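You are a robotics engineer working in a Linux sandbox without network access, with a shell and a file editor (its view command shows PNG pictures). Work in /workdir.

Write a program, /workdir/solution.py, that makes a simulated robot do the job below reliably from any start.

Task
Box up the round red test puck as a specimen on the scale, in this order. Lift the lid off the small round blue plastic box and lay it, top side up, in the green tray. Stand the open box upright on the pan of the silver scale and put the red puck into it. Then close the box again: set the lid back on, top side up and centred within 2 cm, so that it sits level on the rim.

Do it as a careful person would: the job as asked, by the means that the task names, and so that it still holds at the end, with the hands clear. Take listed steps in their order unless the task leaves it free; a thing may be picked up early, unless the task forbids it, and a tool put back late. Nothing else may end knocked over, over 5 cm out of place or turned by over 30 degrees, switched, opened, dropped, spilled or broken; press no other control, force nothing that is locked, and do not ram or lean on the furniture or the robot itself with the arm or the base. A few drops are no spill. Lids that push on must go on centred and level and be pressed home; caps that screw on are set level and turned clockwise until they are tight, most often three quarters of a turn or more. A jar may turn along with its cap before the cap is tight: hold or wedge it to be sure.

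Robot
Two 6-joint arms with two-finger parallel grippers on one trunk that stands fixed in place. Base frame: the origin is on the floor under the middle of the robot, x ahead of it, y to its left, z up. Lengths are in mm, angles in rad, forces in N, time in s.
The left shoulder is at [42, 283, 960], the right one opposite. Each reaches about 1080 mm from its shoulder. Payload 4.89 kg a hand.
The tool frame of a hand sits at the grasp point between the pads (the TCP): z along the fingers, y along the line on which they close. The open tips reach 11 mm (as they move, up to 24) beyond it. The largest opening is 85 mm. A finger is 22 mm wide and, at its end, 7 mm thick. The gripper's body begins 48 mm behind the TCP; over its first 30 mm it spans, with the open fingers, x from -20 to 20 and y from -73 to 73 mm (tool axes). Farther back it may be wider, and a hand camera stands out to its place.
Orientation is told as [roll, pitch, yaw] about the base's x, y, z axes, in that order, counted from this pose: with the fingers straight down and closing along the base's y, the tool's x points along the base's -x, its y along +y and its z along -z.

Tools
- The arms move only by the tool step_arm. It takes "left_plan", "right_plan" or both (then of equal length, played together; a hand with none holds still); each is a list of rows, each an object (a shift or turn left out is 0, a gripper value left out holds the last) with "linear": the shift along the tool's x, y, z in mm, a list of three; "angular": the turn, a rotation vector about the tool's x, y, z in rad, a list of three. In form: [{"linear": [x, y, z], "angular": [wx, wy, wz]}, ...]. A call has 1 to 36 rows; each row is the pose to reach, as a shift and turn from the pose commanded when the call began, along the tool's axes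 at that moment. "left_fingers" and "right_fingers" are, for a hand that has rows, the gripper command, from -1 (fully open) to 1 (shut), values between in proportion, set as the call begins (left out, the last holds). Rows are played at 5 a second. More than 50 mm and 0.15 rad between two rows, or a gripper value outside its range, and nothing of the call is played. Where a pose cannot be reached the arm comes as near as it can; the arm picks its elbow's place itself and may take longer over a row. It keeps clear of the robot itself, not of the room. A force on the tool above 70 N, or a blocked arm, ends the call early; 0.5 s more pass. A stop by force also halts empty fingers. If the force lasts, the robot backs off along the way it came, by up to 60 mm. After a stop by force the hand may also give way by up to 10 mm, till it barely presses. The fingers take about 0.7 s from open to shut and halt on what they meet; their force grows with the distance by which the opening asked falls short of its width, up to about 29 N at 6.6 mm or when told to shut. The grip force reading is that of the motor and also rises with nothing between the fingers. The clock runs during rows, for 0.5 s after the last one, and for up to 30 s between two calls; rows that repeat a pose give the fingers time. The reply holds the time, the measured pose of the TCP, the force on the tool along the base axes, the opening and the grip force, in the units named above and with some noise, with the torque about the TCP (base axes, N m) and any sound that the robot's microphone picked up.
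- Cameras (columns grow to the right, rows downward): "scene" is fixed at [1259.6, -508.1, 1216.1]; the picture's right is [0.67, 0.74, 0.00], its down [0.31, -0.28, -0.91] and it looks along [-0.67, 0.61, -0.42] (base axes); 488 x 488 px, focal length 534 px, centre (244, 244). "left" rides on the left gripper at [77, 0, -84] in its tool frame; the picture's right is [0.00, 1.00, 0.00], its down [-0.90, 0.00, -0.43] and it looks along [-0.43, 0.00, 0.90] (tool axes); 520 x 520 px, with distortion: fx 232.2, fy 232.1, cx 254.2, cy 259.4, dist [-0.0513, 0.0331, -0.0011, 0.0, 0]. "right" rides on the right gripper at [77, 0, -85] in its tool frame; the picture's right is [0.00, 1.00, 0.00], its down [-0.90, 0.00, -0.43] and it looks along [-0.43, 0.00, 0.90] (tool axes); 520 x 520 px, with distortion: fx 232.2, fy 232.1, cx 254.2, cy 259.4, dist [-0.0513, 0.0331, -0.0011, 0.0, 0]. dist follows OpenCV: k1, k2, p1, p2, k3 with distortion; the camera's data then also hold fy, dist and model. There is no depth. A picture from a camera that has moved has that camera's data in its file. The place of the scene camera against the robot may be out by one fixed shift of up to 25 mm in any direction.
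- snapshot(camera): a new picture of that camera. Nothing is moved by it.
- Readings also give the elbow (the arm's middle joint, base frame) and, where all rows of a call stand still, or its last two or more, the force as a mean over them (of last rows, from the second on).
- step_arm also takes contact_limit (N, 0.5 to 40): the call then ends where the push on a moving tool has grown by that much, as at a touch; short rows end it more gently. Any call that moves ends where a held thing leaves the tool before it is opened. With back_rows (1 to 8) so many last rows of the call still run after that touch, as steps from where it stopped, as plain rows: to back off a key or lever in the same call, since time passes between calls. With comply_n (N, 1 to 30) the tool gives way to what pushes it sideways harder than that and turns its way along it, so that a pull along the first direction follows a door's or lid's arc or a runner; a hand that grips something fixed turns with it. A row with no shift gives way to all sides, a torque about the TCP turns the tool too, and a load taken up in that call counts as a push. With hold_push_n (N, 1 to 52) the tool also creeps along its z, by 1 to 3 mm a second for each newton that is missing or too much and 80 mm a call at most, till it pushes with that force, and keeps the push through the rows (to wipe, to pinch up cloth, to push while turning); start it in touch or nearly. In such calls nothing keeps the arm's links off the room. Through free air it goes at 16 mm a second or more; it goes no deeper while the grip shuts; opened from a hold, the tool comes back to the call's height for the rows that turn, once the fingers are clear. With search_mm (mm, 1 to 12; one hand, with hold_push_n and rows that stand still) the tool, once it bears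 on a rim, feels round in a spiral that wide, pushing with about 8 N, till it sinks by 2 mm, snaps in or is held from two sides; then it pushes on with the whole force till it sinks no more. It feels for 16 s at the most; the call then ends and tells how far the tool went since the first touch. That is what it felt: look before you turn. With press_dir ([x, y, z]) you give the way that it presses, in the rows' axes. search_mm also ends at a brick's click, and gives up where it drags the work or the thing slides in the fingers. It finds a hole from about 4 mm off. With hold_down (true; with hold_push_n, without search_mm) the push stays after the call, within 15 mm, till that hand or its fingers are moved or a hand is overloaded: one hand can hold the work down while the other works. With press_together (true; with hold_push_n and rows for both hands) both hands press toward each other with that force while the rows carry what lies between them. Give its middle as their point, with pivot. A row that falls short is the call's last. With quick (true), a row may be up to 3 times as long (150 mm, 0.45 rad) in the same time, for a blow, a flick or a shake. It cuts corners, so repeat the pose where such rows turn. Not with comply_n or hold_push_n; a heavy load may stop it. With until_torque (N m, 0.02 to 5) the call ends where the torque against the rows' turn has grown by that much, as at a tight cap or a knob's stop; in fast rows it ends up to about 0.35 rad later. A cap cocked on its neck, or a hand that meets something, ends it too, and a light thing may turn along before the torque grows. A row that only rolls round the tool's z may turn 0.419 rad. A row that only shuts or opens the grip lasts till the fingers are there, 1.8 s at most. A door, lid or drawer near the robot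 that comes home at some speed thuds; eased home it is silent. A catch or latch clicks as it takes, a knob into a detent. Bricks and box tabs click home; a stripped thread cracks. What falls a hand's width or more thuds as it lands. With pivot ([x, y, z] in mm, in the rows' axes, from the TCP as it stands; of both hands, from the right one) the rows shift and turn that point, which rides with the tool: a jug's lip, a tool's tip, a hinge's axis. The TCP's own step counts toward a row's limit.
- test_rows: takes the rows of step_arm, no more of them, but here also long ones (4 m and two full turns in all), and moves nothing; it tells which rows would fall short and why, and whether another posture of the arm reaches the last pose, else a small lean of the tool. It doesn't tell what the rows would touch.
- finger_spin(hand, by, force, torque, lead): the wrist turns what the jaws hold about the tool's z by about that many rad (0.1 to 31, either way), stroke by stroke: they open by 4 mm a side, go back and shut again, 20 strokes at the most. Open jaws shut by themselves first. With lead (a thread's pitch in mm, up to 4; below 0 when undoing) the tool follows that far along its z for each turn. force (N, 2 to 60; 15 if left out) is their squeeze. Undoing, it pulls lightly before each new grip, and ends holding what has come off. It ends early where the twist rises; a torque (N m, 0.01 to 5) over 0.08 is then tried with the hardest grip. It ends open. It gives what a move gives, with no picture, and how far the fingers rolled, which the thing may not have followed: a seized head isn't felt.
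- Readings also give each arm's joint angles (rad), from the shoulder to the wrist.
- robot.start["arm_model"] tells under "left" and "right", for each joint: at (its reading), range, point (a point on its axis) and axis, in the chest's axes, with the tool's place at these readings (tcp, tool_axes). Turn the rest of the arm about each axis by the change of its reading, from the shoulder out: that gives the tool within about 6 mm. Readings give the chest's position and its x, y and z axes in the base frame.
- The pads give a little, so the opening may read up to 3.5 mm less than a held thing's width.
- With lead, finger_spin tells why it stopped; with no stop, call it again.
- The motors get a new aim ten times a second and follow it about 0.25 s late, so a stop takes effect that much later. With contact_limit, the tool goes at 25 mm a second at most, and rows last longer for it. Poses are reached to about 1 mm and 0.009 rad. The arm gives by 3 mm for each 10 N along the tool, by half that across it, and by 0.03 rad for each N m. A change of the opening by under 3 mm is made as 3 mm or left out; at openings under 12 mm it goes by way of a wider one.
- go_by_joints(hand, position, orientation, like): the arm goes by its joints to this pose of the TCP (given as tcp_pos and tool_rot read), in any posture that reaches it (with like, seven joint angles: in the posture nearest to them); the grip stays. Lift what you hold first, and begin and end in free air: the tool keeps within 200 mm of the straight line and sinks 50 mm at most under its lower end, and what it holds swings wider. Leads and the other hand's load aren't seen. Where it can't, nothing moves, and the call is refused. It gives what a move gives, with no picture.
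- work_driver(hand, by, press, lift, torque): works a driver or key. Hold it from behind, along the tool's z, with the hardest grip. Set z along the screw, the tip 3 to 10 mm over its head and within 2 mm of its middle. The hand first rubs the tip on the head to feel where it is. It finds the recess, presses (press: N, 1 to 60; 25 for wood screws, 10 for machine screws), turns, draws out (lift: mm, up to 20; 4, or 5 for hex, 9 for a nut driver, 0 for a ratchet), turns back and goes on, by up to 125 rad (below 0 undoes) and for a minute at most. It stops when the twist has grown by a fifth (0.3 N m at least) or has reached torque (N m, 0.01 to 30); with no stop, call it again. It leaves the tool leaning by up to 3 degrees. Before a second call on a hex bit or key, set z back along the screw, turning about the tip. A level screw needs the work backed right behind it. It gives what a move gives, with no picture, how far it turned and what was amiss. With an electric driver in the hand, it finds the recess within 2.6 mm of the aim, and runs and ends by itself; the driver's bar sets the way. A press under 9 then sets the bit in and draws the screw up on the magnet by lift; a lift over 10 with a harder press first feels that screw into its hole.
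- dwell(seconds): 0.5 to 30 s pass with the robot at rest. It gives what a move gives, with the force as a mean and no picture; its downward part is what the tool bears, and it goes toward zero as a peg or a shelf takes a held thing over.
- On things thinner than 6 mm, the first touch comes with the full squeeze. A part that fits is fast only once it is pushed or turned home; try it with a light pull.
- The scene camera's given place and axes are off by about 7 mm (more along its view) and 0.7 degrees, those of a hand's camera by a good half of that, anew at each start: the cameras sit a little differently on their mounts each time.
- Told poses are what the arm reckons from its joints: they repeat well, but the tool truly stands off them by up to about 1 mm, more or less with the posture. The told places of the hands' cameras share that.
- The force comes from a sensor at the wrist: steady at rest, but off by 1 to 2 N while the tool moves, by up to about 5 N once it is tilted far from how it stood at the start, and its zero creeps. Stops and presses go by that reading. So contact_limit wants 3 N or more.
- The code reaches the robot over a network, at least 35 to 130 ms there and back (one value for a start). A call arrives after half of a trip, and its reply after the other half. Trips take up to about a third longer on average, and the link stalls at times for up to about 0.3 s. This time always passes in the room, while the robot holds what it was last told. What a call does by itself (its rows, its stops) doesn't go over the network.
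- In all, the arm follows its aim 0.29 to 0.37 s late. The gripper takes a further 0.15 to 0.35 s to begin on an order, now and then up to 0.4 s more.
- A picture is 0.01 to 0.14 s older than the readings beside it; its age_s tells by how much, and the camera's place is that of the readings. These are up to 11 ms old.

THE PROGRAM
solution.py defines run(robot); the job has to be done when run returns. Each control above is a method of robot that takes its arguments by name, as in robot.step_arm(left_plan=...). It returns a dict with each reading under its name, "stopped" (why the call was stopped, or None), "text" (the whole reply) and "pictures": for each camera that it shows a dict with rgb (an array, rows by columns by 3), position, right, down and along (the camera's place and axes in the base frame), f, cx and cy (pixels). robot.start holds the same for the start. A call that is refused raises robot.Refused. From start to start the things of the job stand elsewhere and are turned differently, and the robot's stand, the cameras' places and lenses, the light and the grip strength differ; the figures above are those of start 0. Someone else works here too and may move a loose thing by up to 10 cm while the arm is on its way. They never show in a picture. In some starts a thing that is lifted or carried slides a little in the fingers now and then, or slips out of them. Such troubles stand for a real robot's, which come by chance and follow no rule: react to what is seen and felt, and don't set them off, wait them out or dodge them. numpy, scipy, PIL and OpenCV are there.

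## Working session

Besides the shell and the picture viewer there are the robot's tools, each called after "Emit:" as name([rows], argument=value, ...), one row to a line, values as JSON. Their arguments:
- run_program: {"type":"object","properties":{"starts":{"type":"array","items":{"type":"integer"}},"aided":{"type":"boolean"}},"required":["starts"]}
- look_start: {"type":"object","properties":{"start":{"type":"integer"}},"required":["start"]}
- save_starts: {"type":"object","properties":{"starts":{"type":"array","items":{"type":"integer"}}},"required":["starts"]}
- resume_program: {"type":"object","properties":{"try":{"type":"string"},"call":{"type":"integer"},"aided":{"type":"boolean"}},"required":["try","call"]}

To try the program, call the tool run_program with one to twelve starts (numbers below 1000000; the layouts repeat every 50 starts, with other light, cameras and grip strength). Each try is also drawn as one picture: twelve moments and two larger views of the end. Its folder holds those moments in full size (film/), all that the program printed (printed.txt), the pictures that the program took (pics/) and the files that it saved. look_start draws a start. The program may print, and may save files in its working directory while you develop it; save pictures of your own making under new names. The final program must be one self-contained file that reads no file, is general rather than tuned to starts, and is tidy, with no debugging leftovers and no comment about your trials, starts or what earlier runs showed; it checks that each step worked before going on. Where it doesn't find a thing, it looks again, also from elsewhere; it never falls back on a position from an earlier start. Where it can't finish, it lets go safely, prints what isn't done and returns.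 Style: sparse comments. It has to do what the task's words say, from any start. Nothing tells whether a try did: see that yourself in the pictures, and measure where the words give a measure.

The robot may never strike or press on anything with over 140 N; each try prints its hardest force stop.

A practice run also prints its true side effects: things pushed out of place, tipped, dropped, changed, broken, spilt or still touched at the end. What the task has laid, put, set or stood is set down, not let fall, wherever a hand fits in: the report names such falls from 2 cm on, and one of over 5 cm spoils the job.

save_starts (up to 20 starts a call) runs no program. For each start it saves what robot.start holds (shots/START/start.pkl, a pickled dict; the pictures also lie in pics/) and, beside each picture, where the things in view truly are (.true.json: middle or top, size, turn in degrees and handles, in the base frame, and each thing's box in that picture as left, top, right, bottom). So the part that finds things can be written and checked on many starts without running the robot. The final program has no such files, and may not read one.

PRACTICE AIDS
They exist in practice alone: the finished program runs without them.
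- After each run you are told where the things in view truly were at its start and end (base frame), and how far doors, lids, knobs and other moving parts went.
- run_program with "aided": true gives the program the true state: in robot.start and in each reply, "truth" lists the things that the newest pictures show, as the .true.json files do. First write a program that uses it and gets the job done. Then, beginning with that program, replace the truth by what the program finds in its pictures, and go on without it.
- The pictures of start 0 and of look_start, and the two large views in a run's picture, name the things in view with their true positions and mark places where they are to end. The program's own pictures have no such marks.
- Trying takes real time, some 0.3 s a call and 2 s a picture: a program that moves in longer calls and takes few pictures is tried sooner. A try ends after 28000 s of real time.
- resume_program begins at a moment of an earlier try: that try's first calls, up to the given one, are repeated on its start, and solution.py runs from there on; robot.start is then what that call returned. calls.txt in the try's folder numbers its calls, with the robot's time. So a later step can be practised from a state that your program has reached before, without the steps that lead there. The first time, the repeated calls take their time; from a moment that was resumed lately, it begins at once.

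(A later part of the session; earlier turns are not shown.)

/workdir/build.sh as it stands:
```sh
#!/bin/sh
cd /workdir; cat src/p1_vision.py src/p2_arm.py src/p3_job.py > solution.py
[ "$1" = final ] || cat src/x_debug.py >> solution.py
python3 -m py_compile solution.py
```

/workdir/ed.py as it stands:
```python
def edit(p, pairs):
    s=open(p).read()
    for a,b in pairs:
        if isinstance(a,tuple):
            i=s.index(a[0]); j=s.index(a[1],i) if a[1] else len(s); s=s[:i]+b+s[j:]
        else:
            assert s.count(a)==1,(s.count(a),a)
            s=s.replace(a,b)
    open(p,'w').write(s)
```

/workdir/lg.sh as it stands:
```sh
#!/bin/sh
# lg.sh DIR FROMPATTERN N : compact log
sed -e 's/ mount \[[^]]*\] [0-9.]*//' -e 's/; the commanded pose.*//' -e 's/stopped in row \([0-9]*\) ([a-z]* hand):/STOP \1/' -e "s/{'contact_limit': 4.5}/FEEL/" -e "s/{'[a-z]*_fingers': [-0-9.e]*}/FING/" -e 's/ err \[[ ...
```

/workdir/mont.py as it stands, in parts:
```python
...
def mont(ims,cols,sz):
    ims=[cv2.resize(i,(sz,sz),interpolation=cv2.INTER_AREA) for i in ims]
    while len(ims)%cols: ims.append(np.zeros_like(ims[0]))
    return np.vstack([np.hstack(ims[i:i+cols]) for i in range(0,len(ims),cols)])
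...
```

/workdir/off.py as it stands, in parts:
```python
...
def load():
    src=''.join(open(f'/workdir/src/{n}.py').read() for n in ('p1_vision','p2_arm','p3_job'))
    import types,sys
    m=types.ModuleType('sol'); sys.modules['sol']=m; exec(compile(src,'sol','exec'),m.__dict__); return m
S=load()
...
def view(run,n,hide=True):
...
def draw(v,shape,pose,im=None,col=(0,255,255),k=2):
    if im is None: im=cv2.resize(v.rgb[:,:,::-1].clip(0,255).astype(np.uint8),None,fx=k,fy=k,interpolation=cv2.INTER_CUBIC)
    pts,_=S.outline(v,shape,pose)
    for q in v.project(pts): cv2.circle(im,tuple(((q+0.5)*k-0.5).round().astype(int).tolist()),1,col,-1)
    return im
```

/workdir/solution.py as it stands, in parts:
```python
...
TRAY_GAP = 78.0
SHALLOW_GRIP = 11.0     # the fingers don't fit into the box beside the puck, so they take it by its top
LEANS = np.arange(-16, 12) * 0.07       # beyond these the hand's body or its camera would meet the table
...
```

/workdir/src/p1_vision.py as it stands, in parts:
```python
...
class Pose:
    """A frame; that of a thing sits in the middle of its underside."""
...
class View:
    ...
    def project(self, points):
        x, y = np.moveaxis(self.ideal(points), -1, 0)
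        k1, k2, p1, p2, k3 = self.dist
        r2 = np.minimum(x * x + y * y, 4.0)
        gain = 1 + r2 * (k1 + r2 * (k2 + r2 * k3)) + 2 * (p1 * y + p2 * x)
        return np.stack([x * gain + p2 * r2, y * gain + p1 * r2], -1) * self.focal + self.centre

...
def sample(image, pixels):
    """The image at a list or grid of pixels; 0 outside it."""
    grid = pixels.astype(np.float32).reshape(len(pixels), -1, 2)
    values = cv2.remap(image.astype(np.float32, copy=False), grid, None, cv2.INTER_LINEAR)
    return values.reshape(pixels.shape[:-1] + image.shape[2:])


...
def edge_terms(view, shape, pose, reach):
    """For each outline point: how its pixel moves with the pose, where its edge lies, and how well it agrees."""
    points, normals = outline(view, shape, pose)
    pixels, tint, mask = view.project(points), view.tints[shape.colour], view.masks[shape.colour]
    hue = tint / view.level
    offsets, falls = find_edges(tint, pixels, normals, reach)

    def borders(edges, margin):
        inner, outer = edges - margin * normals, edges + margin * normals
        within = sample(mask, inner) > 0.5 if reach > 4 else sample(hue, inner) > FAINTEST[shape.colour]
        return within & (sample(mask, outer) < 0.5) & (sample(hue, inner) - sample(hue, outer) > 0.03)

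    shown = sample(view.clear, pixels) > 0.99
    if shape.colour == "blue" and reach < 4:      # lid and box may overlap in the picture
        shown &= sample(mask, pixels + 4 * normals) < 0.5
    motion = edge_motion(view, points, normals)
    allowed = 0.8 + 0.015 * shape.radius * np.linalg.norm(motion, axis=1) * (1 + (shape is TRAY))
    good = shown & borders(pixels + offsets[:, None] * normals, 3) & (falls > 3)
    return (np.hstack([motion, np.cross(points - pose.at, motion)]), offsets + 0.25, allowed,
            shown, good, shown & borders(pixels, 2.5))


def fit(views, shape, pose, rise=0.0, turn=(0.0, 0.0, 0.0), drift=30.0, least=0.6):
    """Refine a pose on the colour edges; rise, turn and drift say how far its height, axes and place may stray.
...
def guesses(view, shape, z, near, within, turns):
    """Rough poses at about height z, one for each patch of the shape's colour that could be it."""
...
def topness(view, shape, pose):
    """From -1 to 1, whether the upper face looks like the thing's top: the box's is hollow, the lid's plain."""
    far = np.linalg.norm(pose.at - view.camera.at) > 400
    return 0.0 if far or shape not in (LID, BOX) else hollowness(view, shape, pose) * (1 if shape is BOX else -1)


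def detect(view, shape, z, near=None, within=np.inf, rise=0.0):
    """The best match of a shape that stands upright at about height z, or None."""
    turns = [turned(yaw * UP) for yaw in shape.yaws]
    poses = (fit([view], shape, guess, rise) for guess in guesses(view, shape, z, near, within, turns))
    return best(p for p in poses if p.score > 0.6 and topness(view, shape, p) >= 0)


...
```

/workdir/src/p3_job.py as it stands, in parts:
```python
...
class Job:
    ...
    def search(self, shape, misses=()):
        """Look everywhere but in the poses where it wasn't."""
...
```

```bash
cd /workdir && cat > /tmp/e.py <<'E'
import sys; sys.path.insert(0,'/workdir')
from ed import edit
edit('/workdir/src/p1_vision.py',[
('''    if shape.colour == "blue" and reach < 4:      # lid and box may overlap in the picture
        shown &= sample(mask, pixels + 4 * normals) < 0.5
''','''    if shape.colour == "blue" and reach < 4:      # lid, box and puck may overlap in the picture
        shown &= (sample(mask, pixels + 4 * normals) < 0.5) & (sample(view.masks["red"], pixels) < 0.1)
''')])
E
python3 /tmp/e.py; cat > t17.py <<'E'
from off import *
from mont import mont
ims=[]
for n in (38,39,41):
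    v=view('012_start27',n)[0]
    p=S.detect(v,S.BOX,778.4,np.array([715,201,778.]),70)
    g=list(S.guesses(v,S.BOX,778.4,np.array([715,201,778.]),70,[np.eye(3)]))
    f=[S.fit([v],S.BOX,x) for x in g]
    print(n,p and (p.at.round(1),p.score),[(x.at.round(1),round(x.score,2),round(S.topness(v,S.BOX,x),2)) for x in f])
    im=draw(v,S.BOX,S.Pose(np.array([715,201,778.4])),k=4)
    c=(v.project(np.array([715,201,800.]))*4).astype(int)
    ims.append(im[c[1]-200:c[1]+200,c[0]-200:c[0]+200])
cv2.imwrite('/tmp/a.png',mont(ims,3,400))
E
python3 t17.py
```

```text
38 (array([715.5, 201.4, 778.4]), np.float64(0.8508474576271187)) [(array([715.5, 201.4, 778.4]), np.float64(0.85), np.float32(1.0))]
39 (array([714. , 201.2, 778.4]), np.float64(0.8838709677419354)) [(array([714. , 201.2, 778.4]), np.float64(0.88), np.float32(1.0))]
41 (array([713.8, 201.1, 778.4]), np.float64(0.8258064516129032)) [(array([713.8, 201.1, 778.4]), np.float64(0.83), np.float32(1.0))]
```

View /tmp/a.png

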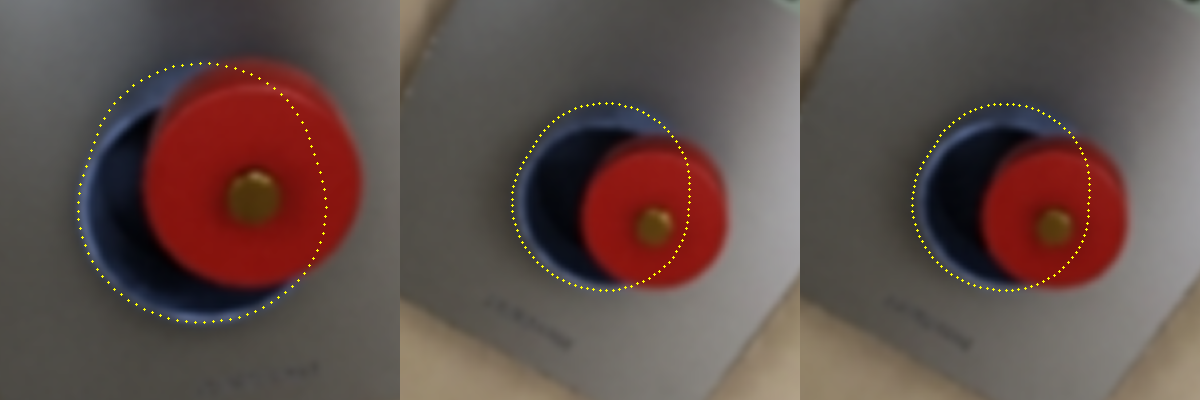

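```bash
cd /workdir && ./build.sh
```

```text
(no output)
```

Emit:
run_program(starts=[22,35,36,37,38,39,81,82,83,84])

```text
start 22: the program ran to its end; ended at 222 s after 129 calls; force stops 0; side effects: none; picture: runs/013_start22/film.png
truly, at the start (base frame, mm): tin lid middle [721.0, -56.0, 795.0], turned -45.0 degrees; parts tray middle [441.0, 9.0, 780.0], turned -129.0 degrees; round tin middle [721.0, -56.0, 775.0], turned -45.0 degrees; parts scale pan top [751.0, 236.0, 778.0], turned -42.0 degrees; test puck middle [1020.0, -57.0, 772.0], turned 17.0 degrees; parts scale middle [739.0, 223.0, 769.0], turned -42.0 degrees; parts scale tare button middle [722.0, 122.0, 779.0], slid to -0.0 (shut 0.0, open 2.0); phone middle [601.0, 389.0, 764.0], turned -33.0 degrees; pad cord middle [851.0, 423.0, 762.0]; charging pad middle [735.0, 538.0, 764.0], turned -45.0 degrees; usb charger middle [965.0, 152.0, 775.0], turned -25.0 degrees; usb meter middle [905.0, 26.0, 765.0], turned 155.0 degrees; usb plug middle [974.0, 369.0, 764.0], turned 174.0 degrees
truly, at the end (base frame, mm): tin lid middle [749.0, 238.0, 813.0], turned -62.0 degrees; parts tray middle [441.0, 9.0, 780.0], turned -129.0 degrees; round tin middle [749.0, 239.0, 793.0], turned -25.0 degrees; parts scale pan top [751.0, 236.0, 778.0], turned -42.0 degrees; phone middle [601.0, 389.0, 764.0], turned -33.0 degrees; charging pad middle [735.0, 538.0, 764.0], turned -45.0 degrees
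truly, parts that move: parts scale tare button slides from 0 (shut) to 2 (open) mm: -0 at the start, -0 to -0 on the way, -0 at the end; left case latch turns from 0 (shut) to 80 (open) degrees: 0 at the start, 0 to 0 on the way, 0 at the end; brass insert slides from 0 (shut) to 5 (open) mm: 0 at the start, 0 to 0 on the way, 0 at the end; green charger prongs turns from 0 (shut) to 90 (open) degrees: 0 at the start, 0 to 0 on the way, 0 at the end; orange charger prongs turns from 0 (shut) to 90 (open) degrees: 0 at the start, 0 to 0 on the way, 0 at the end; carrying handle turns from 0 (shut) to 90 (open) degrees: 0 at the start, 0 to 0 on the way, 0 at the end; outlet switch turns from -12 (shut) to 12 (open) degrees: -12 at the start, -12 to -12 on the way, -12 at the end
Trying again: the box isn't where it was.
Done: the puck is boxed up on the scale.

start 35: the program ran to its end; ended at 163 s after 100 calls; force stops 0; side effects: none; picture: runs/013_start35/film.png
truly, at the start (base frame, mm): tin lid middle [757.0, -92.0, 795.0], turned -45.0 degrees; parts tray middle [525.0, 124.0, 780.0], turned 24.0 degrees; round tin middle [757.0, -92.0, 775.0], turned -45.0 degrees; parts scale pan top [786.0, 201.0, 778.0], turned -42.0 degrees; test puck middle [868.0, -336.0, 772.0], turned 141.0 degrees; brass insert middle [868.0, -336.0, 781.0], slid to 0.0 (shut 0.0, open 5.0); phone middle [636.0, 354.0, 764.0], turned -33.0 degrees; parts scale tare button middle [758.0, 87.0, 779.0], slid to -0.0 (shut 0.0, open 2.0); parts scale middle [774.0, 188.0, 769.0], turned -42.0 degrees
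truly, at the end (base frame, mm): tin lid middle [784.0, 201.0, 813.0], turned -32.0 degrees; parts tray middle [525.0, 124.0, 780.0], turned 24.0 degrees; round tin middle [783.0, 202.0, 793.0], turned -24.0 degrees; parts scale pan top [786.0, 201.0, 778.0], turned -42.0 degrees; phone middle [636.0, 354.0, 764.0], turned -33.0 degrees; charging pad middle [771.0, 502.0, 764.0], turned -45.0 degrees
truly, parts that move: brass insert slides from 0 (shut) to 5 (open) mm: 0 at the start, 0 to 0 on the way, 0 at the end; parts scale tare button slides from 0 (shut) to 2 (open) mm: -0 at the start, -0 to -0 on the way, -0 at the end; green charger prongs turns from 0 (shut) to 90 (open) degrees: 0 at the start, 0 to 0 on the way, 0 at the end; orange charger prongs turns from 0 (shut) to 90 (open) degrees: 0 at the start, 0 to 0 on the way, 0 at the end; outlet switch turns from -12 (shut) to 12 (open) degrees: -12 at the start, -12 to -12 on the way, -12 at the end; left case latch turns from 0 (shut) to 80 (open) degrees: 0 at the start, 0 to 0 on the way, 0 at the end
Done: the puck is boxed up on the scale.

start 36: the program ran to its end; ended at 233 s after 140 calls; force stops 0; side effects: none; picture: runs/013_start36/film.png
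truly, at the start (base frame, mm): tin lid middle [757.0, -92.0, 795.0], turned -45.0 degrees; parts tray middle [431.0, 26.0, 780.0], turned -8.0 degrees; round tin middle [757.0, -92.0, 775.0], turned -45.0 degrees; parts scale pan top [786.0, 201.0, 778.0], turned -42.0 degrees; test puck middle [726.0, -273.0, 772.0], turned 75.0 degrees; brass insert middle [726.0, -273.0, 781.0], slid to 0.0 (shut 0.0, open 5.0); parts scale tare button middle [758.0, 87.0, 779.0], slid to -0.0 (shut 0.0, open 2.0); parts scale middle [774.0, 188.0, 769.0], turned -42.0 degrees; phone middle [636.0, 354.0, 764.0], turned -33.0 degrees
truly, at the end (base frame, mm): tin lid middle [786.0, 201.0, 813.0], turned -120.0 degrees; parts tray middle [431.0, 26.0, 780.0], turned -8.0 degrees; round tin middle [785.0, 200.0, 793.0], turned -24.0 degrees; parts scale pan top [786.0, 201.0, 778.0], turned -42.0 degrees; phone middle [636.0, 354.0, 764.0], turned -33.0 degrees; charging pad middle [771.0, 502.0, 764.0], turned -45.0 degrees
truly, parts that move: brass insert slides from 0 (shut) to 5 (open) mm: 0 at the start, 0 to 0 on the way, 0 at the end; parts scale tare button slides from 0 (shut) to 2 (open) mm: -0 at the start, -0 to -0 on the way, -0 at the end; green charger prongs turns from 0 (shut) to 90 (open) degrees: 0 at the start, 0 to 0 on the way, 0 at the end; orange charger prongs turns from 0 (shut) to 90 (open) degrees: 0 at the start, 0 to 0 on the way, 0 at the end; left case latch turns from 0 (shut) to 80 (open) degrees: 0 at the start, 0 to 0 on the way, 0 at the end
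Trying again: the puck slipped out of the fingers.
Trying again: the puck slipped out of the fingers.
Done: the puck is boxed up on the scale.

start 37: the program ran to its end; ended at 236 s after 146 calls; force stops 0; side effects: none; picture: runs/013_start37/film.png
truly, at the start (base frame, mm): tin lid middle [757.0, -92.0, 795.0], turned -45.0 degrees; parts tray middle [604.0, -31.0, 780.0], turned 107.0 degrees; round tin middle [757.0, -92.0, 775.0], turned -45.0 degrees; parts scale pan top [786.0, 201.0, 778.0], turned -42.0 degrees; test puck middle [898.0, -232.0, 772.0], turned -72.0 degrees; phone middle [636.0, 354.0, 764.0], turned -33.0 degrees; parts scale tare button middle [758.0, 87.0, 779.0], slid to -0.0 (shut 0.0, open 2.0); parts scale middle [774.0, 188.0, 769.0], turned -42.0 degrees; brass insert middle [898.0, -232.0, 781.0], slid to 0.0 (shut 0.0, open 5.0)
truly, at the end (base frame, mm): tin lid middle [784.0, 202.0, 813.0], turned -51.0 degrees; parts tray middle [604.0, -31.0, 780.0], turned 107.0 degrees; round tin middle [783.0, 202.0, 793.0], turned -24.0 degrees; parts scale pan top [786.0, 201.0, 778.0], turned -42.0 degrees; phone middle [636.0, 354.0, 764.0], turned -33.0 degrees; charging pad middle [771.0, 502.0, 764.0], turned -45.0 degrees
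truly, parts that move: parts scale tare button slides from 0 (shut) to 2 (open) mm: -0 at the start, -0 to -0 on the way, -0 at the end; brass insert slides from 0 (shut) to 5 (open) mm: 0 at the start, 0 to 0 on the way, 0 at the end; left case latch turns from 0 (shut) to 80 (open) degrees: 0 at the start, 0 to 0 on the way, 0 at the end; green charger prongs turns from 0 (shut) to 90 (open) degrees: 0 at the start, 0 to 0 on the way, 0 at the end; orange charger prongs turns from 0 (shut) to 90 (open) degrees: 0 at the start, 0 to 0 on the way, 0 at the end; carrying handle turns from 0 (shut) to 90 (open) degrees: 0 at the start, 0 to 0 on the way, 0 at the end; outlet switch turns from -12 (shut) to 12 (open) degrees: -12 at the start, -12 to -12 on the way, -12 at the end
Trying again: the puck slipped out of the fingers.
Trying again: the puck slipped out of the fingers.
Done: the puck is boxed up on the scale.

start 38: the program ran to its end; ended at 188 s after 118 calls; force stops 0; side effects: none; picture: runs/013_start38/film.png
truly, at the start (base frame, mm): tin lid middle [792.0, -57.0, 795.0], turned -45.0 degrees; parts tray middle [508.0, 117.0, 780.0], turned 64.0 degrees; round tin middle [792.0, -57.0, 775.0], turned -45.0 degrees; parts scale pan top [822.0, 236.0, 778.0], turned -42.0 degrees; test puck middle [820.0, -233.0, 772.0], turned -74.0 degrees; parts scale middle [810.0, 223.0, 769.0], turned -42.0 degrees; phone middle [672.0, 389.0, 764.0], turned -33.0 degrees; parts scale tare button middle [793.0, 122.0, 779.0], slid to -0.0 (shut 0.0, open 2.0); brass insert middle [820.0, -233.0, 781.0], slid to 0.0 (shut 0.0, open 5.0)
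truly, at the end (base frame, mm): tin lid middle [820.0, 236.0, 813.0], turned -2.0 degrees; parts tray middle [508.0, 117.0, 780.0], turned 64.0 degrees; round tin middle [820.0, 236.0, 793.0], turned -8.0 degrees; parts scale pan top [822.0, 236.0, 778.0], turned -42.0 degrees; phone middle [672.0, 389.0, 764.0], turned -33.0 degrees
truly, parts that move: parts scale tare button slides from 0 (shut) to 2 (open) mm: -0 at the start, -0 to -0 on the way, -0 at the end; brass insert slides from 0 (shut) to 5 (open) mm: 0 at the start, 0 to 0 on the way, 0 at the end; green charger prongs turns from 0 (shut) to 90 (open) degrees: 0 at the start, 0 to 0 on the way, 0 at the end; orange charger prongs turns from 0 (shut) to 90 (open) degrees: 0 at the start, 0 to 0 on the way, 0 at the end; left case latch turns from 0 (shut) to 80 (open) degrees: 0 at the start, 0 to 0 on the way, 0 at the end
Trying again: the box slipped out of the fingers.
Done: the puck is boxed up on the scale.

start 39: the program ran to its end; ended at 166 s after 101 calls; force stops 0; side effects: none; picture: runs/013_start39/film.png
truly, at the start (base frame, mm): tin lid middle [721.0, -57.0, 795.0], turned -45.0 degrees; parts tray middle [511.0, 117.0, 780.0], turned 6.0 degrees; round tin middle [721.0, -57.0, 775.0], turned -45.0 degrees; parts scale pan top [751.0, 236.0, 778.0], turned -42.0 degrees; test puck middle [933.0, -327.0, 772.0], turned -33.0 degrees; phone middle [601.0, 389.0, 764.0], turned -33.0 degrees; parts scale middle [739.0, 223.0, 769.0], turned -42.0 degrees; parts scale tare button middle [722.0, 122.0, 779.0], slid to -0.0 (shut 0.0, open 2.0); brass insert middle [933.0, -327.0, 781.0], slid to 0.0 (shut 0.0, open 5.0)
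truly, at the end (base frame, mm): tin lid middle [748.0, 237.0, 813.0], turned -54.0 degrees; parts tray middle [511.0, 117.0, 780.0], turned 6.0 degrees; round tin middle [749.0, 237.0, 793.0], turned -18.0 degrees; parts scale pan top [751.0, 236.0, 778.0], turned -42.0 degrees; phone middle [601.0, 389.0, 764.0], turned -33.0 degrees
truly, parts that move: parts scale tare button slides from 0 (shut) to 2 (open) mm: -0 at the start, -0 to -0 on the way, -0 at the end; brass insert slides from 0 (shut) to 5 (open) mm: 0 at the start, 0 to 0 on the way, 0 at the end; green charger prongs turns from 0 (shut) to 90 (open) degrees: 0 at the start, 0 to 0 on the way, 0 at the end; orange charger prongs turns from 0 (shut) to 90 (open) degrees: 0 at the start, 0 to 0 on the way, 0 at the end; case lid turns from 0 (shut) to 102 (open) degrees: -0 at the start, -0 to -0 on the way, -0 at the end; left case latch turns from 0 (shut) to 80 (open) degrees: 0 at the start, 0 to 0 on the way, 0 at the end; carrying handle turns from 0 (shut) to 90 (open) degrees: 0 at the start, 0 to 0 on the way, 0 at the end
Done: the puck is boxed up on the scale.

start 81: the program ran to its end; ended at 203 s after 121 calls; force stops 0; side effects: none; picture: runs/013_start81/film.png
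truly, at the start (base frame, mm): tin lid middle [721.0, -57.0, 795.0], turned -45.0 degrees; parts tray middle [505.0, 28.0, 780.0], turned -63.0 degrees; round tin middle [721.0, -57.0, 775.0], turned -45.0 degrees; parts scale pan top [751.0, 236.0, 778.0], turned -42.0 degrees; test puck middle [873.0, -52.0, 772.0], turned -60.0 degrees; parts scale tare button middle [722.0, 122.0, 779.0], slid to -0.0 (shut 0.0, open 2.0); parts scale middle [739.0, 223.0, 769.0], turned -42.0 degrees; phone middle [601.0, 389.0, 764.0], turned -33.0 degrees; brass insert middle [873.0, -52.0, 781.0], slid to 0.0 (shut 0.0, open 5.0)
truly, at the end (base frame, mm): tin lid middle [750.0, 238.0, 813.0], turned -15.0 degrees; parts tray middle [505.0, 28.0, 780.0], turned -63.0 degrees; round tin middle [750.0, 236.0, 793.0], turned -23.0 degrees; parts scale pan top [751.0, 236.0, 778.0], turned -42.0 degrees; phone middle [601.0, 389.0, 764.0], turned -33.0 degrees
truly, parts that move: parts scale tare button slides from 0 (shut) to 2 (open) mm: -0 at the start, -0 to -0 on the way, -0 at the end; brass insert slides from 0 (shut) to 5 (open) mm: 0 at the start, 0 to 0 on the way, 0 at the end; green charger prongs turns from 0 (shut) to 90 (open) degrees: 0 at the start, 0 to 0 on the way, 0 at the end; orange charger prongs turns from 0 (shut) to 90 (open) degrees: 0 at the start, 0 to 0 on the way, 0 at the end; outlet switch turns from -12 (shut) to 12 (open) degrees: -12 at the start, -12 to -12 on the way, -12 at the end; left case latch turns from 0 (shut) to 80 (open) degrees: 0 at the start, 0 to 0 on the way, 0 at the end
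Trying again: the puck isn't between the fingers.
Done: the puck is boxed up on the scale.

start 82: the program ran to its end; ended at 155 s after 99 calls; force stops 0; side effects: none; picture: runs/013_start82/film.png
truly, at the start (base frame, mm): tin lid middle [757.0, -21.0, 795.0], turned -45.0 degrees; parts tray middle [597.0, 1.0, 780.0], turned -66.0 degrees; round tin middle [757.0, -21.0, 775.0], turned -45.0 degrees; parts scale pan top [786.0, 271.0, 778.0], turned -42.0 degrees; test puck middle [859.0, -49.0, 772.0], turned 37.0 degrees; phone middle [636.0, 424.0, 764.0], turned -33.0 degrees; parts scale tare button middle [758.0, 157.0, 779.0], slid to -0.0 (shut 0.0, open 2.0); parts scale middle [774.0, 258.0, 769.0], turned -42.0 degrees
truly, at the end (base frame, mm): tin lid middle [786.0, 274.0, 813.0], turned 26.0 degrees; parts tray middle [597.0, 1.0, 780.0], turned -66.0 degrees; round tin middle [786.0, 273.0, 793.0], turned -23.0 degrees; parts scale pan top [786.0, 271.0, 778.0], turned -42.0 degrees; phone middle [636.0, 424.0, 764.0], turned -33.0 degrees
truly, parts that move: parts scale tare button slides from 0 (shut) to 2 (open) mm: -0 at the start, -0 to -0 on the way, -0 at the end; brass insert slides from 0 (shut) to 5 (open) mm: 0 at the start, 0 to 0 on the way, 0 at the end; green charger prongs turns from 0 (shut) to 90 (open) degrees: 0 at the start, 0 to 0 on the way, 0 at the end; orange charger prongs turns from 0 (shut) to 90 (open) degrees: 0 at the start, 0 to 0 on the way, 0 at the end
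Done: the puck is boxed up on the scale.

start 83: the program ran to its end; ended at 166 s after 100 calls; force stops 0; side effects: none; picture: runs/013_start83/film.png
truly, at the start (base frame, mm): tin lid middle [757.0, -92.0, 795.0], turned -45.0 degrees; parts tray middle [637.0, 17.0, 780.0], turned -159.0 degrees; round tin middle [757.0, -92.0, 775.0], turned -45.0 degrees; parts scale pan top [786.0, 201.0, 778.0], turned -42.0 degrees; test puck middle [695.0, -304.0, 772.0], turned 11.0 degrees; brass insert middle [695.0, -304.0, 781.0], slid to 0.0 (shut 0.0, open 5.0); phone middle [636.0, 354.0, 764.0], turned -33.0 degrees; parts scale middle [774.0, 188.0, 769.0], turned -42.0 degrees; parts scale tare button middle [758.0, 87.0, 779.0], slid to -0.0 (shut 0.0, open 2.0)
truly, at the end (base frame, mm): tin lid middle [785.0, 201.0, 813.0], turned -25.0 degrees; parts tray middle [637.0, 17.0, 780.0], turned -159.0 degrees; round tin middle [786.0, 201.0, 793.0], turned -24.0 degrees; parts scale pan top [786.0, 201.0, 778.0], turned -42.0 degrees; phone middle [636.0, 354.0, 764.0], turned -33.0 degrees; charging pad middle [771.0, 502.0, 764.0], turned -45.0 degrees
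truly, parts that move: brass insert slides from 0 (shut) to 5 (open) mm: 0 at the start, 0 to 0 on the way, 0 at the end; parts scale tare button slides from 0 (shut) to 2 (open) mm: -0 at the start, -0 to -0 on the way, -0 at the end; green charger prongs turns from 0 (shut) to 90 (open) degrees: 0 at the start, 0 to 0 on the way, 0 at the end; orange charger prongs turns from 0 (shut) to 90 (open) degrees: 0 at the start, 0 to 0 on the way, 0 at the end; left case latch turns from 0 (shut) to 80 (open) degrees: 0 at the start, 0 to 0 on the way, 0 at the end
Done: the puck is boxed up on the scale.

start 84: the program ran to its end; ended at 251 s after 144 calls; force stops 0; side effects: none; picture: runs/013_start84/film.png
truly, at the start (base frame, mm): tin lid middle [757.0, -92.0, 795.0], turned -45.0 degrees; parts tray middle [434.0, 48.0, 780.0], turned 98.0 degrees; round tin middle [757.0, -92.0, 775.0], turned -45.0 degrees; parts scale pan top [786.0, 201.0, 778.0], turned -42.0 degrees; test puck middle [798.0, -390.0, 772.0], turned -68.0 degrees; brass insert middle [798.0, -390.0, 781.0], slid to 0.0 (shut 0.0, open 5.0); phone middle [636.0, 354.0, 764.0], turned -33.0 degrees; parts scale tare button middle [758.0, 87.0, 779.0], slid to -0.0 (shut 0.0, open 2.0); parts scale middle [774.0, 187.0, 769.0], turned -42.0 degrees
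truly, at the end (base frame, mm): tin lid middle [763.0, 187.0, 813.0], turned -125.0 degrees; parts tray middle [434.0, 48.0, 780.0], turned 98.0 degrees; round tin middle [763.0, 186.0, 793.0], turned -25.0 degrees; parts scale pan top [786.0, 201.0, 778.0], turned -42.0 degrees; phone middle [636.0, 354.0, 764.0], turned -33.0 degrees
truly, parts that move: brass insert slides from 0 (shut) to 5 (open) mm: 0 at the start, 0 to 0 on the way, 0 at the end; parts scale tare button slides from 0 (shut) to 2 (open) mm: -0 at the start, -0 to -0 on the way, -0 at the end; green charger prongs turns from 0 (shut) to 90 (open) degrees: 0 at the start, 0 to 0 on the way, 0 at the end; left case latch turns from 0 (shut) to 80 (open) degrees: 0 at the start, 0 to 0 on the way, 0 at the end; orange charger prongs turns from 0 (shut) to 90 (open) degrees: 0 at the start, 0 to 0 on the way, 0 at the end
Trying again: the puck slipped out of the fingers.
Trying again: the puck slipped out of the fingers.
Done: the puck is boxed up on the scale.
```

```bash
cd /workdir && for r in 013_start36 013_start37 013_start84; do echo "== $r"; ./lg.sh $r ">> pick" 1000 | cut -c1-170 | grep -v "^ look [0-9]* [a-z]* $" | grep -B7 "!! p.* slipped\|examined puck" | grep -v "twist\|^--" | grep "slipped\|examined\|gap [0-9] \|gap [0-5]\|SOUND\|grip\|>>" ; done
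```

```text
== 013_start36
 l t100.9 -> [ 725.2 -271.8 793.5] yaw -0.80 lean 0.21 gap 48.4 F [0.0, -0.4, -0.4] FING 
 l t103.0 -> [ 725.9 -271.3 851.4] yaw -0.80 lean 0.21 gap 48.4 F [0.6, 0.3, -1.8] 
 look 23 left grip [ 3.5 0. 34.3] lean 0.213 s 0.99
>> put left in the box
 l t104.6 -> [ 740.4 -203.9 851.8] yaw -0.72 lean 0.21 gap 26.0 F [0.3, -0.1, -0.8] STOP 4 the held thing left the tool
!! put the puck slipped out of the fingers
>> examine left puck
 examined puck [ 730.6 -255.8 759.2] tilt 0.00 s 0.93 axis [-0. 0. 1.] 
 l t132.8 -> [ 727.8 -253.6 793.1] yaw -0.65 lean 0.22 gap 48.9 F [0.3, -0.3, -0.2] FING 
 l t134.9 -> [ 728. -253.4 850.7] yaw -0.65 lean 0.22 gap 48.9 F [0.4, -0.1, -1.8] 
 look 30 left grip [ 2.9 0. 34. ] lean 0.216 s 1.00
>> put left in the box
 l t136.9 -> [ 753.1 -140.1 851.1] yaw -0.52 lean 0.21 gap 22.9 F [0.2, -0.2, -0.8] STOP 6 the held thing left the tool
!! put the puck slipped out of the fingers
>> examine left puck
 examined puck [ 735.7 -200.3 759.2] tilt 0.00 s 0.91 axis [-0. 0. 1.] 
== 013_start37
 r t105.4 -> [ 894.4 -232.8 796.4] yaw 0.06 lean 0.28 gap 48.5 F [0.2, -0.4, 2.2] FING 
 r t107.5 -> [ 894.5 -233.2 854.1] yaw 0.06 lean 0.28 gap 48.5 F [-0.5, 0.3, -1.2] 
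 look 23 right grip [ 5.2 0. 34.8] lean 0.284 s 1.00
>> put right in the box
 r t109.0 -> [ 878.1 -155.8 854.1] yaw 0.14 lean 0.28 gap 19.6 F [0.6, 0.2, -0.1] STOP 5 the held thing left the tool
!! put the puck slipped out of the fingers
>> examine right puck
 examined puck [ 893.6 -207.1 761.5] tilt 0.00 s 0.88 axis [ 0. -0. 1.] 
 r t137.3 -> [ 889.5 -207.5 796.3] yaw 0.09 lean 0.29 gap 47.9 F [-0.6, 0.6, -0.7] FING 
 r t139.3 -> [ 889.6 -207.6 854.2] yaw 0.09 lean 0.29 gap 47.9 F [-0.1, 0.3, -1.7] 
 look 30 right grip [ 6.2 0. 34.4] lean 0.289 s 1.00
>> put right in the box
 r t142.6 -> [831.6 68.3 852.5] yaw 0.40 lean 0.28 gap 27.2 F [-0.2, 0.0, -0.2] STOP 13 the held thing left the tool
!! put the puck slipped out of the fingers
>> examine right puck
 examined puck [770.6 -23.4 761.5] tilt 0.00 s 0.83 axis [-0. -0. 1.] 
== 013_start84
 r t105.4 -> [ 800.3 -389.6 793.7] yaw 0.13 lean -0.14 gap 48.8 F [0.2, -0.4, 0.9] FING 
 r t107.5 -> [ 800.7 -389.6 851.1] yaw 0.13 lean -0.15 gap 48.8 F [0.8, 0.3, -0.4] 
 look 23 right grip [-3.1 0. 33.9] lean -0.138 s 1.00
>> put right in the box
 r t109.6 -> [ 788.3 -268.5 851.8] yaw -0.37 lean -0.09 gap 16.0 F [-0.1, -0.3, 0.8] STOP 7 the held thing left the tool
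!! put the puck slipped out of the fingers
>> examine right puck
 examined puck [ 776.8 -394.1 759.7] tilt 0.00 s 0.82 axis [-0. 0. 1.] 
 r t144.4 -> [ 777.1 -394.1 793.4] yaw -1.97 lean 0.14 gap 48.8 F [0.6, 0.8, -0.1] FING 
 r t146.6 -> [ 777. -393.8 851.3] yaw -1.97 lean 0.14 gap 48.8 F [0.2, 0.3, -1.4] 
 look 31 right grip [ 3.6 0. 31.4] lean 0.122 s 0.93
>> put right in the box
 r t149.9 -> [ 779.8 -156.4 850.3] yaw -1.13 lean 0.08 gap 4.4 F [-0.1, 0.8, -0.1] STOP 11 the held thing left the tool
!! put the puck slipped out of the fingers
>> examine right puck
 examined puck [ 778. -213.7 759.7] tilt 0.00 s 0.77 axis [-0. 0. 1.] 
```

```bash
cd /workdir && cat > t18.py <<'E'
import glob,re,os,numpy as np
for f in sorted(glob.glob('runs/0*/log.txt')):
    run=f.split('/')[1]
    if int(run[:3])<5: continue
    out=[];shape=None;grips=[];t0=None;t=0
    for line in open(f):
        m=re.match(r'>> pick \w+ (\w+)',line)
        if m: shape=m[1];grips=[];t0=None
        m=re.match(r'\s+[lr] t([\d.]+) -> .* gap (\S+)',line)
        if m:
            t=float(m[1])
            if "fingers': 1.0" in line: t0=t
            if 'left the tool' in line and t0: out.append(f'{shape} OUT {t-t0:.1f}s')
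        m=re.search(r'grip \[(.*?)\] lean (\S+)',line)
        if m:
            g=np.array(m[1].split()+[m[2]],float)
            if grips and (np.abs(g-grips[-1])[:3].max()>1.5): out.append(f'{shape} slide {(g-grips[-1]).round(2)[[0,2,3]]}')
            grips.append(g)
    if out: print(run,'; '.join(out))
E
python3 t18.py
```

```text
005_start1 lid OUT 5.1s; lid OUT 4.4s; puck slide [ 0.5   3.7  -0.02]
006_start2 puck OUT 1.6s
007_start13 lid slide [-1.8  -1.3   0.11]; box slide [ 4.9  -2.7  -0.08]; puck OUT 2.3s
007_start14 puck OUT 1.7s; lid slide [-0.1  -2.5   0.01]
007_start8 puck OUT 5.0s
007_start9 box slide [ 0.2  -4.   -0.02]
008_start19 box slide [-0.2  -3.3  -0.01]
008_start20 lid OUT 4.8s; lid slide [ 0.5 -6.8 -0. ]; puck slide [ 1.7   4.3  -0.04]
008_start21 puck OUT 5.0s; puck OUT 1.9s; puck slide [-0.4   3.4  -0.05]
008_start23 puck slide [ 3.6   6.   -0.03]
008_start24 box OUT 5.0s; puck OUT 4.7s; lid slide [ -0.4 -12.9   0. ]
009_start25 lid slide [-1.6  2.7 -0. ]; lid slide [-1.3   2.9  -0.01]; lid slide [-1.1   2.4  -0.01]; lid slide [-1.5   2.5  -0.01]; lid slide [-1.1   2.8  -0.01]; lid slide [-1.4   2.6  -0.01]
009_start28 lid slide [-2.3   5.2  -0.09]; lid OUT 27.8s
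010_start25 puck slide [5.6  4.8  0.58]
010_start26 lid slide [-1.6  -2.3   0.04]; lid slide [-2.4 -2.9  0.1]; lid slide [ 1.3  -7.5   0.09]; lid slide [-1.6   2.2   0.15]; lid OUT 52.0s
011_start26 lid slide [ 0.4 -1.9 -0. ]
011_start28 puck OUT 1.8s; lid slide [ 0.6  -3.6  -0.04]; lid slide [ 0.2 -4.8 -0. ]
011_start30 puck OUT 4.0s
012_start26 lid OUT 4.5s
012_start32 lid slide [ 0.3  -3.5   0.01]; lid slide [-0.5  -6.1  -0.11]
012_start33 puck OUT 4.6s; puck slide [ 0.5   5.4  -0.02]; lid slide [ 16.7  -15.9   -0.07]
012_start34 box OUT 2.0s
013_start36 puck OUT 3.7s; puck OUT 4.1s; puck slide [0.5  8.1  0.01]
013_start37 lid slide [ 0.   -6.8  -0.01]; puck OUT 3.6s; puck OUT 5.3s
013_start38 box OUT 2.6s; puck slide [ 3.6  4.6 -0. ]
013_start82 lid slide [-0.4  -5.7  -0.02]
013_start84 puck OUT 4.2s; puck OUT 5.5s
```

```bash
cd /workdir && ./lg.sh 013_start36 "examined puck [ 735.7" 32 | cut -c1-150; ./lg.sh 013_start37 ">> pick" 32 | cut -c1-150 | grep "grip\|STOP\|gap 6"; ./lg.sh 013_start37 "transfer lid on the box" 32 | cut -c1-150 | grep "grip\|STOP\|gap 6"
```

```text
 examined puck [ 735.7 -200.3 759.2] tilt 0.00 s 0.91 axis [-0. 0. 1.] 
 route left twist 0.84 lean 0.07 in the box clear 55.0 pan [1.3 1.4 0. ]
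>> pick left puck 
 l t157.2 -> [ 730.4 -197.4 888.6] yaw 0.24 lean 0.07 gap 85.3 F [0.6, -0.1, -0.1] 
 l t158.8 -> [ 734.5 -200.1 850.4] yaw 0.24 lean 0.07 gap 85.3 F [0.4, -0.4, 0.3] 
 look 35 left 
 fit pick puck [ 736.5 -199.5 759.2] tilt 0.00 s 0.98
 l t160.2 -> [ 734.5 -200.2 850.5] yaw 0.25 lean 0.07 gap 72.3 F [0.0, -0.2, -0.5] FING 
 l t161.7 -> [ 735.3 -200.1 831.5] yaw 0.24 lean 0.07 gap 72.3 F [0.1, -0.3, 0.1] 
 l t164.2 -> [ 735.7 -200.2 791.8] yaw 0.24 lean 0.07 gap 72.3 F [0.4, -0.4, -0.2] FEEL 
 look 36 left 
 fit pick puck [ 737.1 -199.2 759.2] tilt 0.00 s 0.99
 l t166.4 -> [ 735.8 -200.1 791.7] yaw 0.24 lean 0.07 gap 48.9 F [0.0, 0.0, -0.4] FING 
 l t168.5 -> [ 735.7 -200.1 849.4] yaw 0.24 lean 0.07 gap 48.9 F [0.8, -0.3, -1.5] 
 look 37 left grip [ 0.8 0. 32.5] lean 0.070 s 0.99
>> put left in the box
 l t173.4 -> [818.4 229.2 849.8] yaw 0.72 lean 0.08 gap 47.6 F [0.3, -1.2, -1.5] 
 look 38 left grip [ 1.3 0.1 40.6] lean 0.079 s 0.93
 fit sight box [786.1 201.4 777.2] tilt 0.00 s 0.88
 sight in the box [786.1 201.4 777.2] tilt 0.00 s 0.88
 l t175.2 -> [784.8 200. 858.5] yaw 0.72 lean 0.08 gap 47.6 F [0.3, -0.2, -1.3] 
 look 39 left grip [ 1.3 0.1 40.6] lean 0.079 s 0.93
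 fit line_up box [786.3 201.7 777.2] tilt 0.00 s 0.96
 l t176.4 -> [784.9 200. 858.1] yaw 0.72 lean 0.08 gap 47.6 F [0.4, -0.1, -1.3] 
 l t178.3 -> [784.8 200. 833.8] yaw 0.72 lean 0.08 gap 47.6 F [0.4, -0.4, -0.7] FEEL 
 l t180.3 -> [784.5 199.9 829.8] yaw 0.72 lean 0.08 gap 47.6 F [0.7, 0.0, 0.1] FEEL STOP 7 touch
 l t181.6 -> [784.5 199.9 829.8] yaw 0.72 lean 0.08 gap 72.0 F [0.6, -0.2, -0.6] FING 
 l t183.5 -> [784.3 199.9 874.6] yaw 0.72 lean 0.08 gap 72.0 F [0.0, -0.1, -1.0] 
 l t185.2 -> [784.2 199.8 874.6] yaw 0.72 lean 0.08 gap 84.8 F [-0.1, -0.1, -1.2] FING 
>> check left puck in the box
 l t187.7 -> [786.1 201.1 949.2] yaw -0.11 lean 0.00 gap 84.8 F [0.3, -0.5, -0.8] 
 look 40 left 
 r t27.9 -> [756.2 -92.5 809.7] yaw 0.27 lean -0.00 gap 68.3 F [-0.4, 0.0, 0.4] FING 
 r t29.6 -> [756.6 -92.4 837.8] yaw 0.27 lean -0.01 gap 68.3 F [-0.5, 0.2, -0.2] 
 look 9 right grip [-0.5 0. 18.1] lean -0.004 s 0.97
 r t31.9 -> [646.8 -45.3 838.1] yaw -0.28 lean -0.00 gap 68.3 F [0.4, 0.7, -0.1] 
 look 10 right grip [-0.5 -0.5 11.3] lean -0.018 s 0.96
 r t33.6 -> [602.6 -31.1 830.5] yaw -0.28 lean -0.02 gap 68.3 F [0.0, 0.0, -0.1] 
 look 11 right grip [-0.5 -0.5 11.3] lean -0.018 s 0.96
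 r t34.8 -> [602.7 -31.1 831.4] yaw -0.28 lean -0.02 gap 68.3 F [-0.2, 0.4, -0.3] 
 r t37.5 -> [603.3 -31.7 786.7] yaw -0.29 lean -0.01 gap 68.3 F [0.6, 0.4, 0.6] FEEL 
 r t39.6 -> [603.7 -31.3 781.2] yaw -0.28 lean -0.01 gap 68.3 F [-0.2, 0.7, 0.7] FEEL STOP 7 touch
 l t214.8 -> [602.4 -31.4 784.5] yaw -0.37 lean 0.00 gap 68.9 F [0.1, -0.1, 2.4] FING 
 l t216.9 -> [602.1 -31.6 837.8] yaw -0.37 lean -0.00 gap 68.9 F [0.0, -0.4, -0.3] 
 look 46 left grip [ 0.1 0. 18.9] lean 0.002 s 0.92
 l t220.9 -> [827.5 203.7 842.9] yaw 0.03 lean -0.00 gap 68.9 F [-0.3, -0.5, 0.0] 
 look 47 left grip [ 0.1 0. 18.9] lean 0.002 s 0.92
 l t222.5 -> [783. 202.3 842.3] yaw 0.02 lean 0.00 gap 68.9 F [0.2, -0.2, -0.3] 
 look 48 left grip [ 0.1 0. 18.9] lean 0.002 s 0.92
 l t223.8 -> [783.9 201.7 842.9] yaw 0.03 lean 0.01 gap 68.9 F [0.1, 0.1, -0.2] 
 l t225.1 -> [783.9 201.4 833.6] yaw 0.02 lean 0.00 gap 68.9 F [-0.3, -0.1, 0.4] FEEL 
 l t227.1 -> [783.4 202.3 828.6] yaw 0.02 lean 0.00 gap 68.9 F [-0.3, 0.2, 1.2] FEEL STOP 7 touch
```

```bash
cd /workdir && ./build.sh && sed -i 's/^SHALLOW_GRIP = 11.0/SHALLOW_GRIP = 19.0/' solution.py && grep -n "^SHALLOW" solution.py
```

```text
680:SHALLOW_GRIP = 19.0     # the fingers don't fit into the box beside the puck, so they take it by its top
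```

Emit:
run_program(starts=[36,37,84])

```text
start 36: the program ran to its end; ended at 166 s after 99 calls; force stops 0; side effects: none; picture: runs/014_start36/film.png
truly, at the start (base frame, mm): tin lid middle [757.0, -92.0, 795.0], turned -45.0 degrees; parts tray middle [431.0, 26.0, 780.0], turned -8.0 degrees; round tin middle [757.0, -92.0, 775.0], turned -45.0 degrees; parts scale pan top [786.0, 201.0, 778.0], turned -42.0 degrees; test puck middle [726.0, -273.0, 772.0], turned 75.0 degrees; brass insert middle [726.0, -273.0, 781.0], slid to 0.0 (shut 0.0, open 5.0); parts scale tare button middle [758.0, 87.0, 779.0], slid to -0.0 (shut 0.0, open 2.0); parts scale middle [774.0, 188.0, 769.0], turned -42.0 degrees; phone middle [636.0, 354.0, 764.0], turned -33.0 degrees
truly, at the end (base frame, mm): tin lid middle [787.0, 206.0, 813.0], turned -120.0 degrees; parts tray middle [431.0, 26.0, 780.0], turned -8.0 degrees; round tin middle [786.0, 206.0, 793.0], turned -22.0 degrees; parts scale pan top [786.0, 201.0, 778.0], turned -42.0 degrees; phone middle [636.0, 354.0, 764.0], turned -33.0 degrees; charging pad middle [771.0, 502.0, 764.0], turned -45.0 degrees
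truly, parts that move: brass insert slides from 0 (shut) to 5 (open) mm: 0 at the start, 0 to 0 on the way, 0 at the end; parts scale tare button slides from 0 (shut) to 2 (open) mm: -0 at the start, -0 to -0 on the way, -0 at the end; green charger prongs turns from 0 (shut) to 90 (open) degrees: 0 at the start, 0 to 0 on the way, 0 at the end; orange charger prongs turns from 0 (shut) to 90 (open) degrees: 0 at the start, 0 to 0 on the way, 0 at the end; left case latch turns from 0 (shut) to 80 (open) degrees: 0 at the start, 0 to 0 on the way, 0 at the end; outlet switch turns from -12 (shut) to 12 (open) degrees: -12 at the start, -12 to -12 on the way, -12 at the end
Done: the puck is boxed up on the scale.

start 37: the program ran to its end; ended at 178 s after 105 calls; force stops 0; side effects: none; picture: runs/014_start37/film.png
truly, at the start (base frame, mm): tin lid middle [757.0, -92.0, 795.0], turned -45.0 degrees; parts tray middle [604.0, -31.0, 780.0], turned 107.0 degrees; round tin middle [757.0, -92.0, 775.0], turned -45.0 degrees; parts scale pan top [786.0, 201.0, 778.0], turned -42.0 degrees; test puck middle [898.0, -232.0, 772.0], turned -72.0 degrees; phone middle [636.0, 354.0, 764.0], turned -33.0 degrees; parts scale tare button middle [758.0, 87.0, 779.0], slid to -0.0 (shut 0.0, open 2.0); parts scale middle [774.0, 188.0, 769.0], turned -42.0 degrees; brass insert middle [898.0, -232.0, 781.0], slid to 0.0 (shut 0.0, open 5.0)
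truly, at the end (base frame, mm): tin lid middle [782.0, 190.0, 813.0], turned -56.0 degrees; parts tray middle [604.0, -31.0, 780.0], turned 107.0 degrees; round tin middle [783.0, 190.0, 793.0], turned -27.0 degrees; parts scale pan top [786.0, 201.0, 778.0], turned -42.0 degrees; phone middle [636.0, 354.0, 764.0], turned -33.0 degrees; charging pad middle [771.0, 502.0, 764.0], turned -45.0 degrees
truly, parts that move: parts scale tare button slides from 0 (shut) to 2 (open) mm: -0 at the start, -0 to -0 on the way, -0 at the end; brass insert slides from 0 (shut) to 5 (open) mm: 0 at the start, 0 to 0 on the way, 0 at the end; left case latch turns from 0 (shut) to 80 (open) degrees: 0 at the start, 0 to 0 on the way, 0 at the end; green charger prongs turns from 0 (shut) to 90 (open) degrees: 0 at the start, 0 to 0 on the way, 0 at the end; orange charger prongs turns from 0 (shut) to 90 (open) degrees: 0 at the start, 0 to 0 on the way, 0 at the end; outlet switch turns from -12 (shut) to 12 (open) degrees: -12 at the start, -12 to -12 on the way, -12 at the end; carrying handle turns from 0 (shut) to 90 (open) degrees: 0 at the start, 0 to 0 on the way, 0 at the end
Trying again: the puck isn't where it was.
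Done: the puck is boxed up on the scale.

start 84: the program ran to its end; ended at 180 s after 103 calls; force stops 0; side effects: none; picture: runs/014_start84/film.png
truly, at the start (base frame, mm): tin lid middle [757.0, -92.0, 795.0], turned -45.0 degrees; parts tray middle [434.0, 48.0, 780.0], turned 98.0 degrees; round tin middle [757.0, -92.0, 775.0], turned -45.0 degrees; parts scale pan top [786.0, 201.0, 778.0], turned -42.0 degrees; test puck middle [798.0, -390.0, 772.0], turned -68.0 degrees; brass insert middle [798.0, -390.0, 781.0], slid to 0.0 (shut 0.0, open 5.0); phone middle [636.0, 354.0, 764.0], turned -33.0 degrees; parts scale tare button middle [758.0, 87.0, 779.0], slid to -0.0 (shut 0.0, open 2.0); parts scale middle [774.0, 187.0, 769.0], turned -42.0 degrees
truly, at the end (base frame, mm): tin lid middle [771.0, 179.0, 813.0], turned -127.0 degrees; parts tray middle [434.0, 48.0, 780.0], turned 98.0 degrees; round tin middle [770.0, 180.0, 793.0], turned -27.0 degrees; parts scale pan top [786.0, 201.0, 778.0], turned -42.0 degrees; phone middle [636.0, 354.0, 764.0], turned -33.0 degrees; charging pad middle [771.0, 502.0, 764.0], turned -45.0 degrees
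truly, parts that move: brass insert slides from 0 (shut) to 5 (open) mm: 0 at the start, 0 to 0 on the way, 0 at the end; parts scale tare button slides from 0 (shut) to 2 (open) mm: -0 at the start, -0 to -0 on the way, -0 at the end; green charger prongs turns from 0 (shut) to 90 (open) degrees: 0 at the start, 0 to 0 on the way, 0 at the end; left case latch turns from 0 (shut) to 80 (open) degrees: 0 at the start, 0 to 0 on the way, 0 at the end; orange charger prongs turns from 0 (shut) to 90 (open) degrees: 0 at the start, 0 to 0 on the way, 0 at the end
Done: the puck is boxed up on the scale.
```

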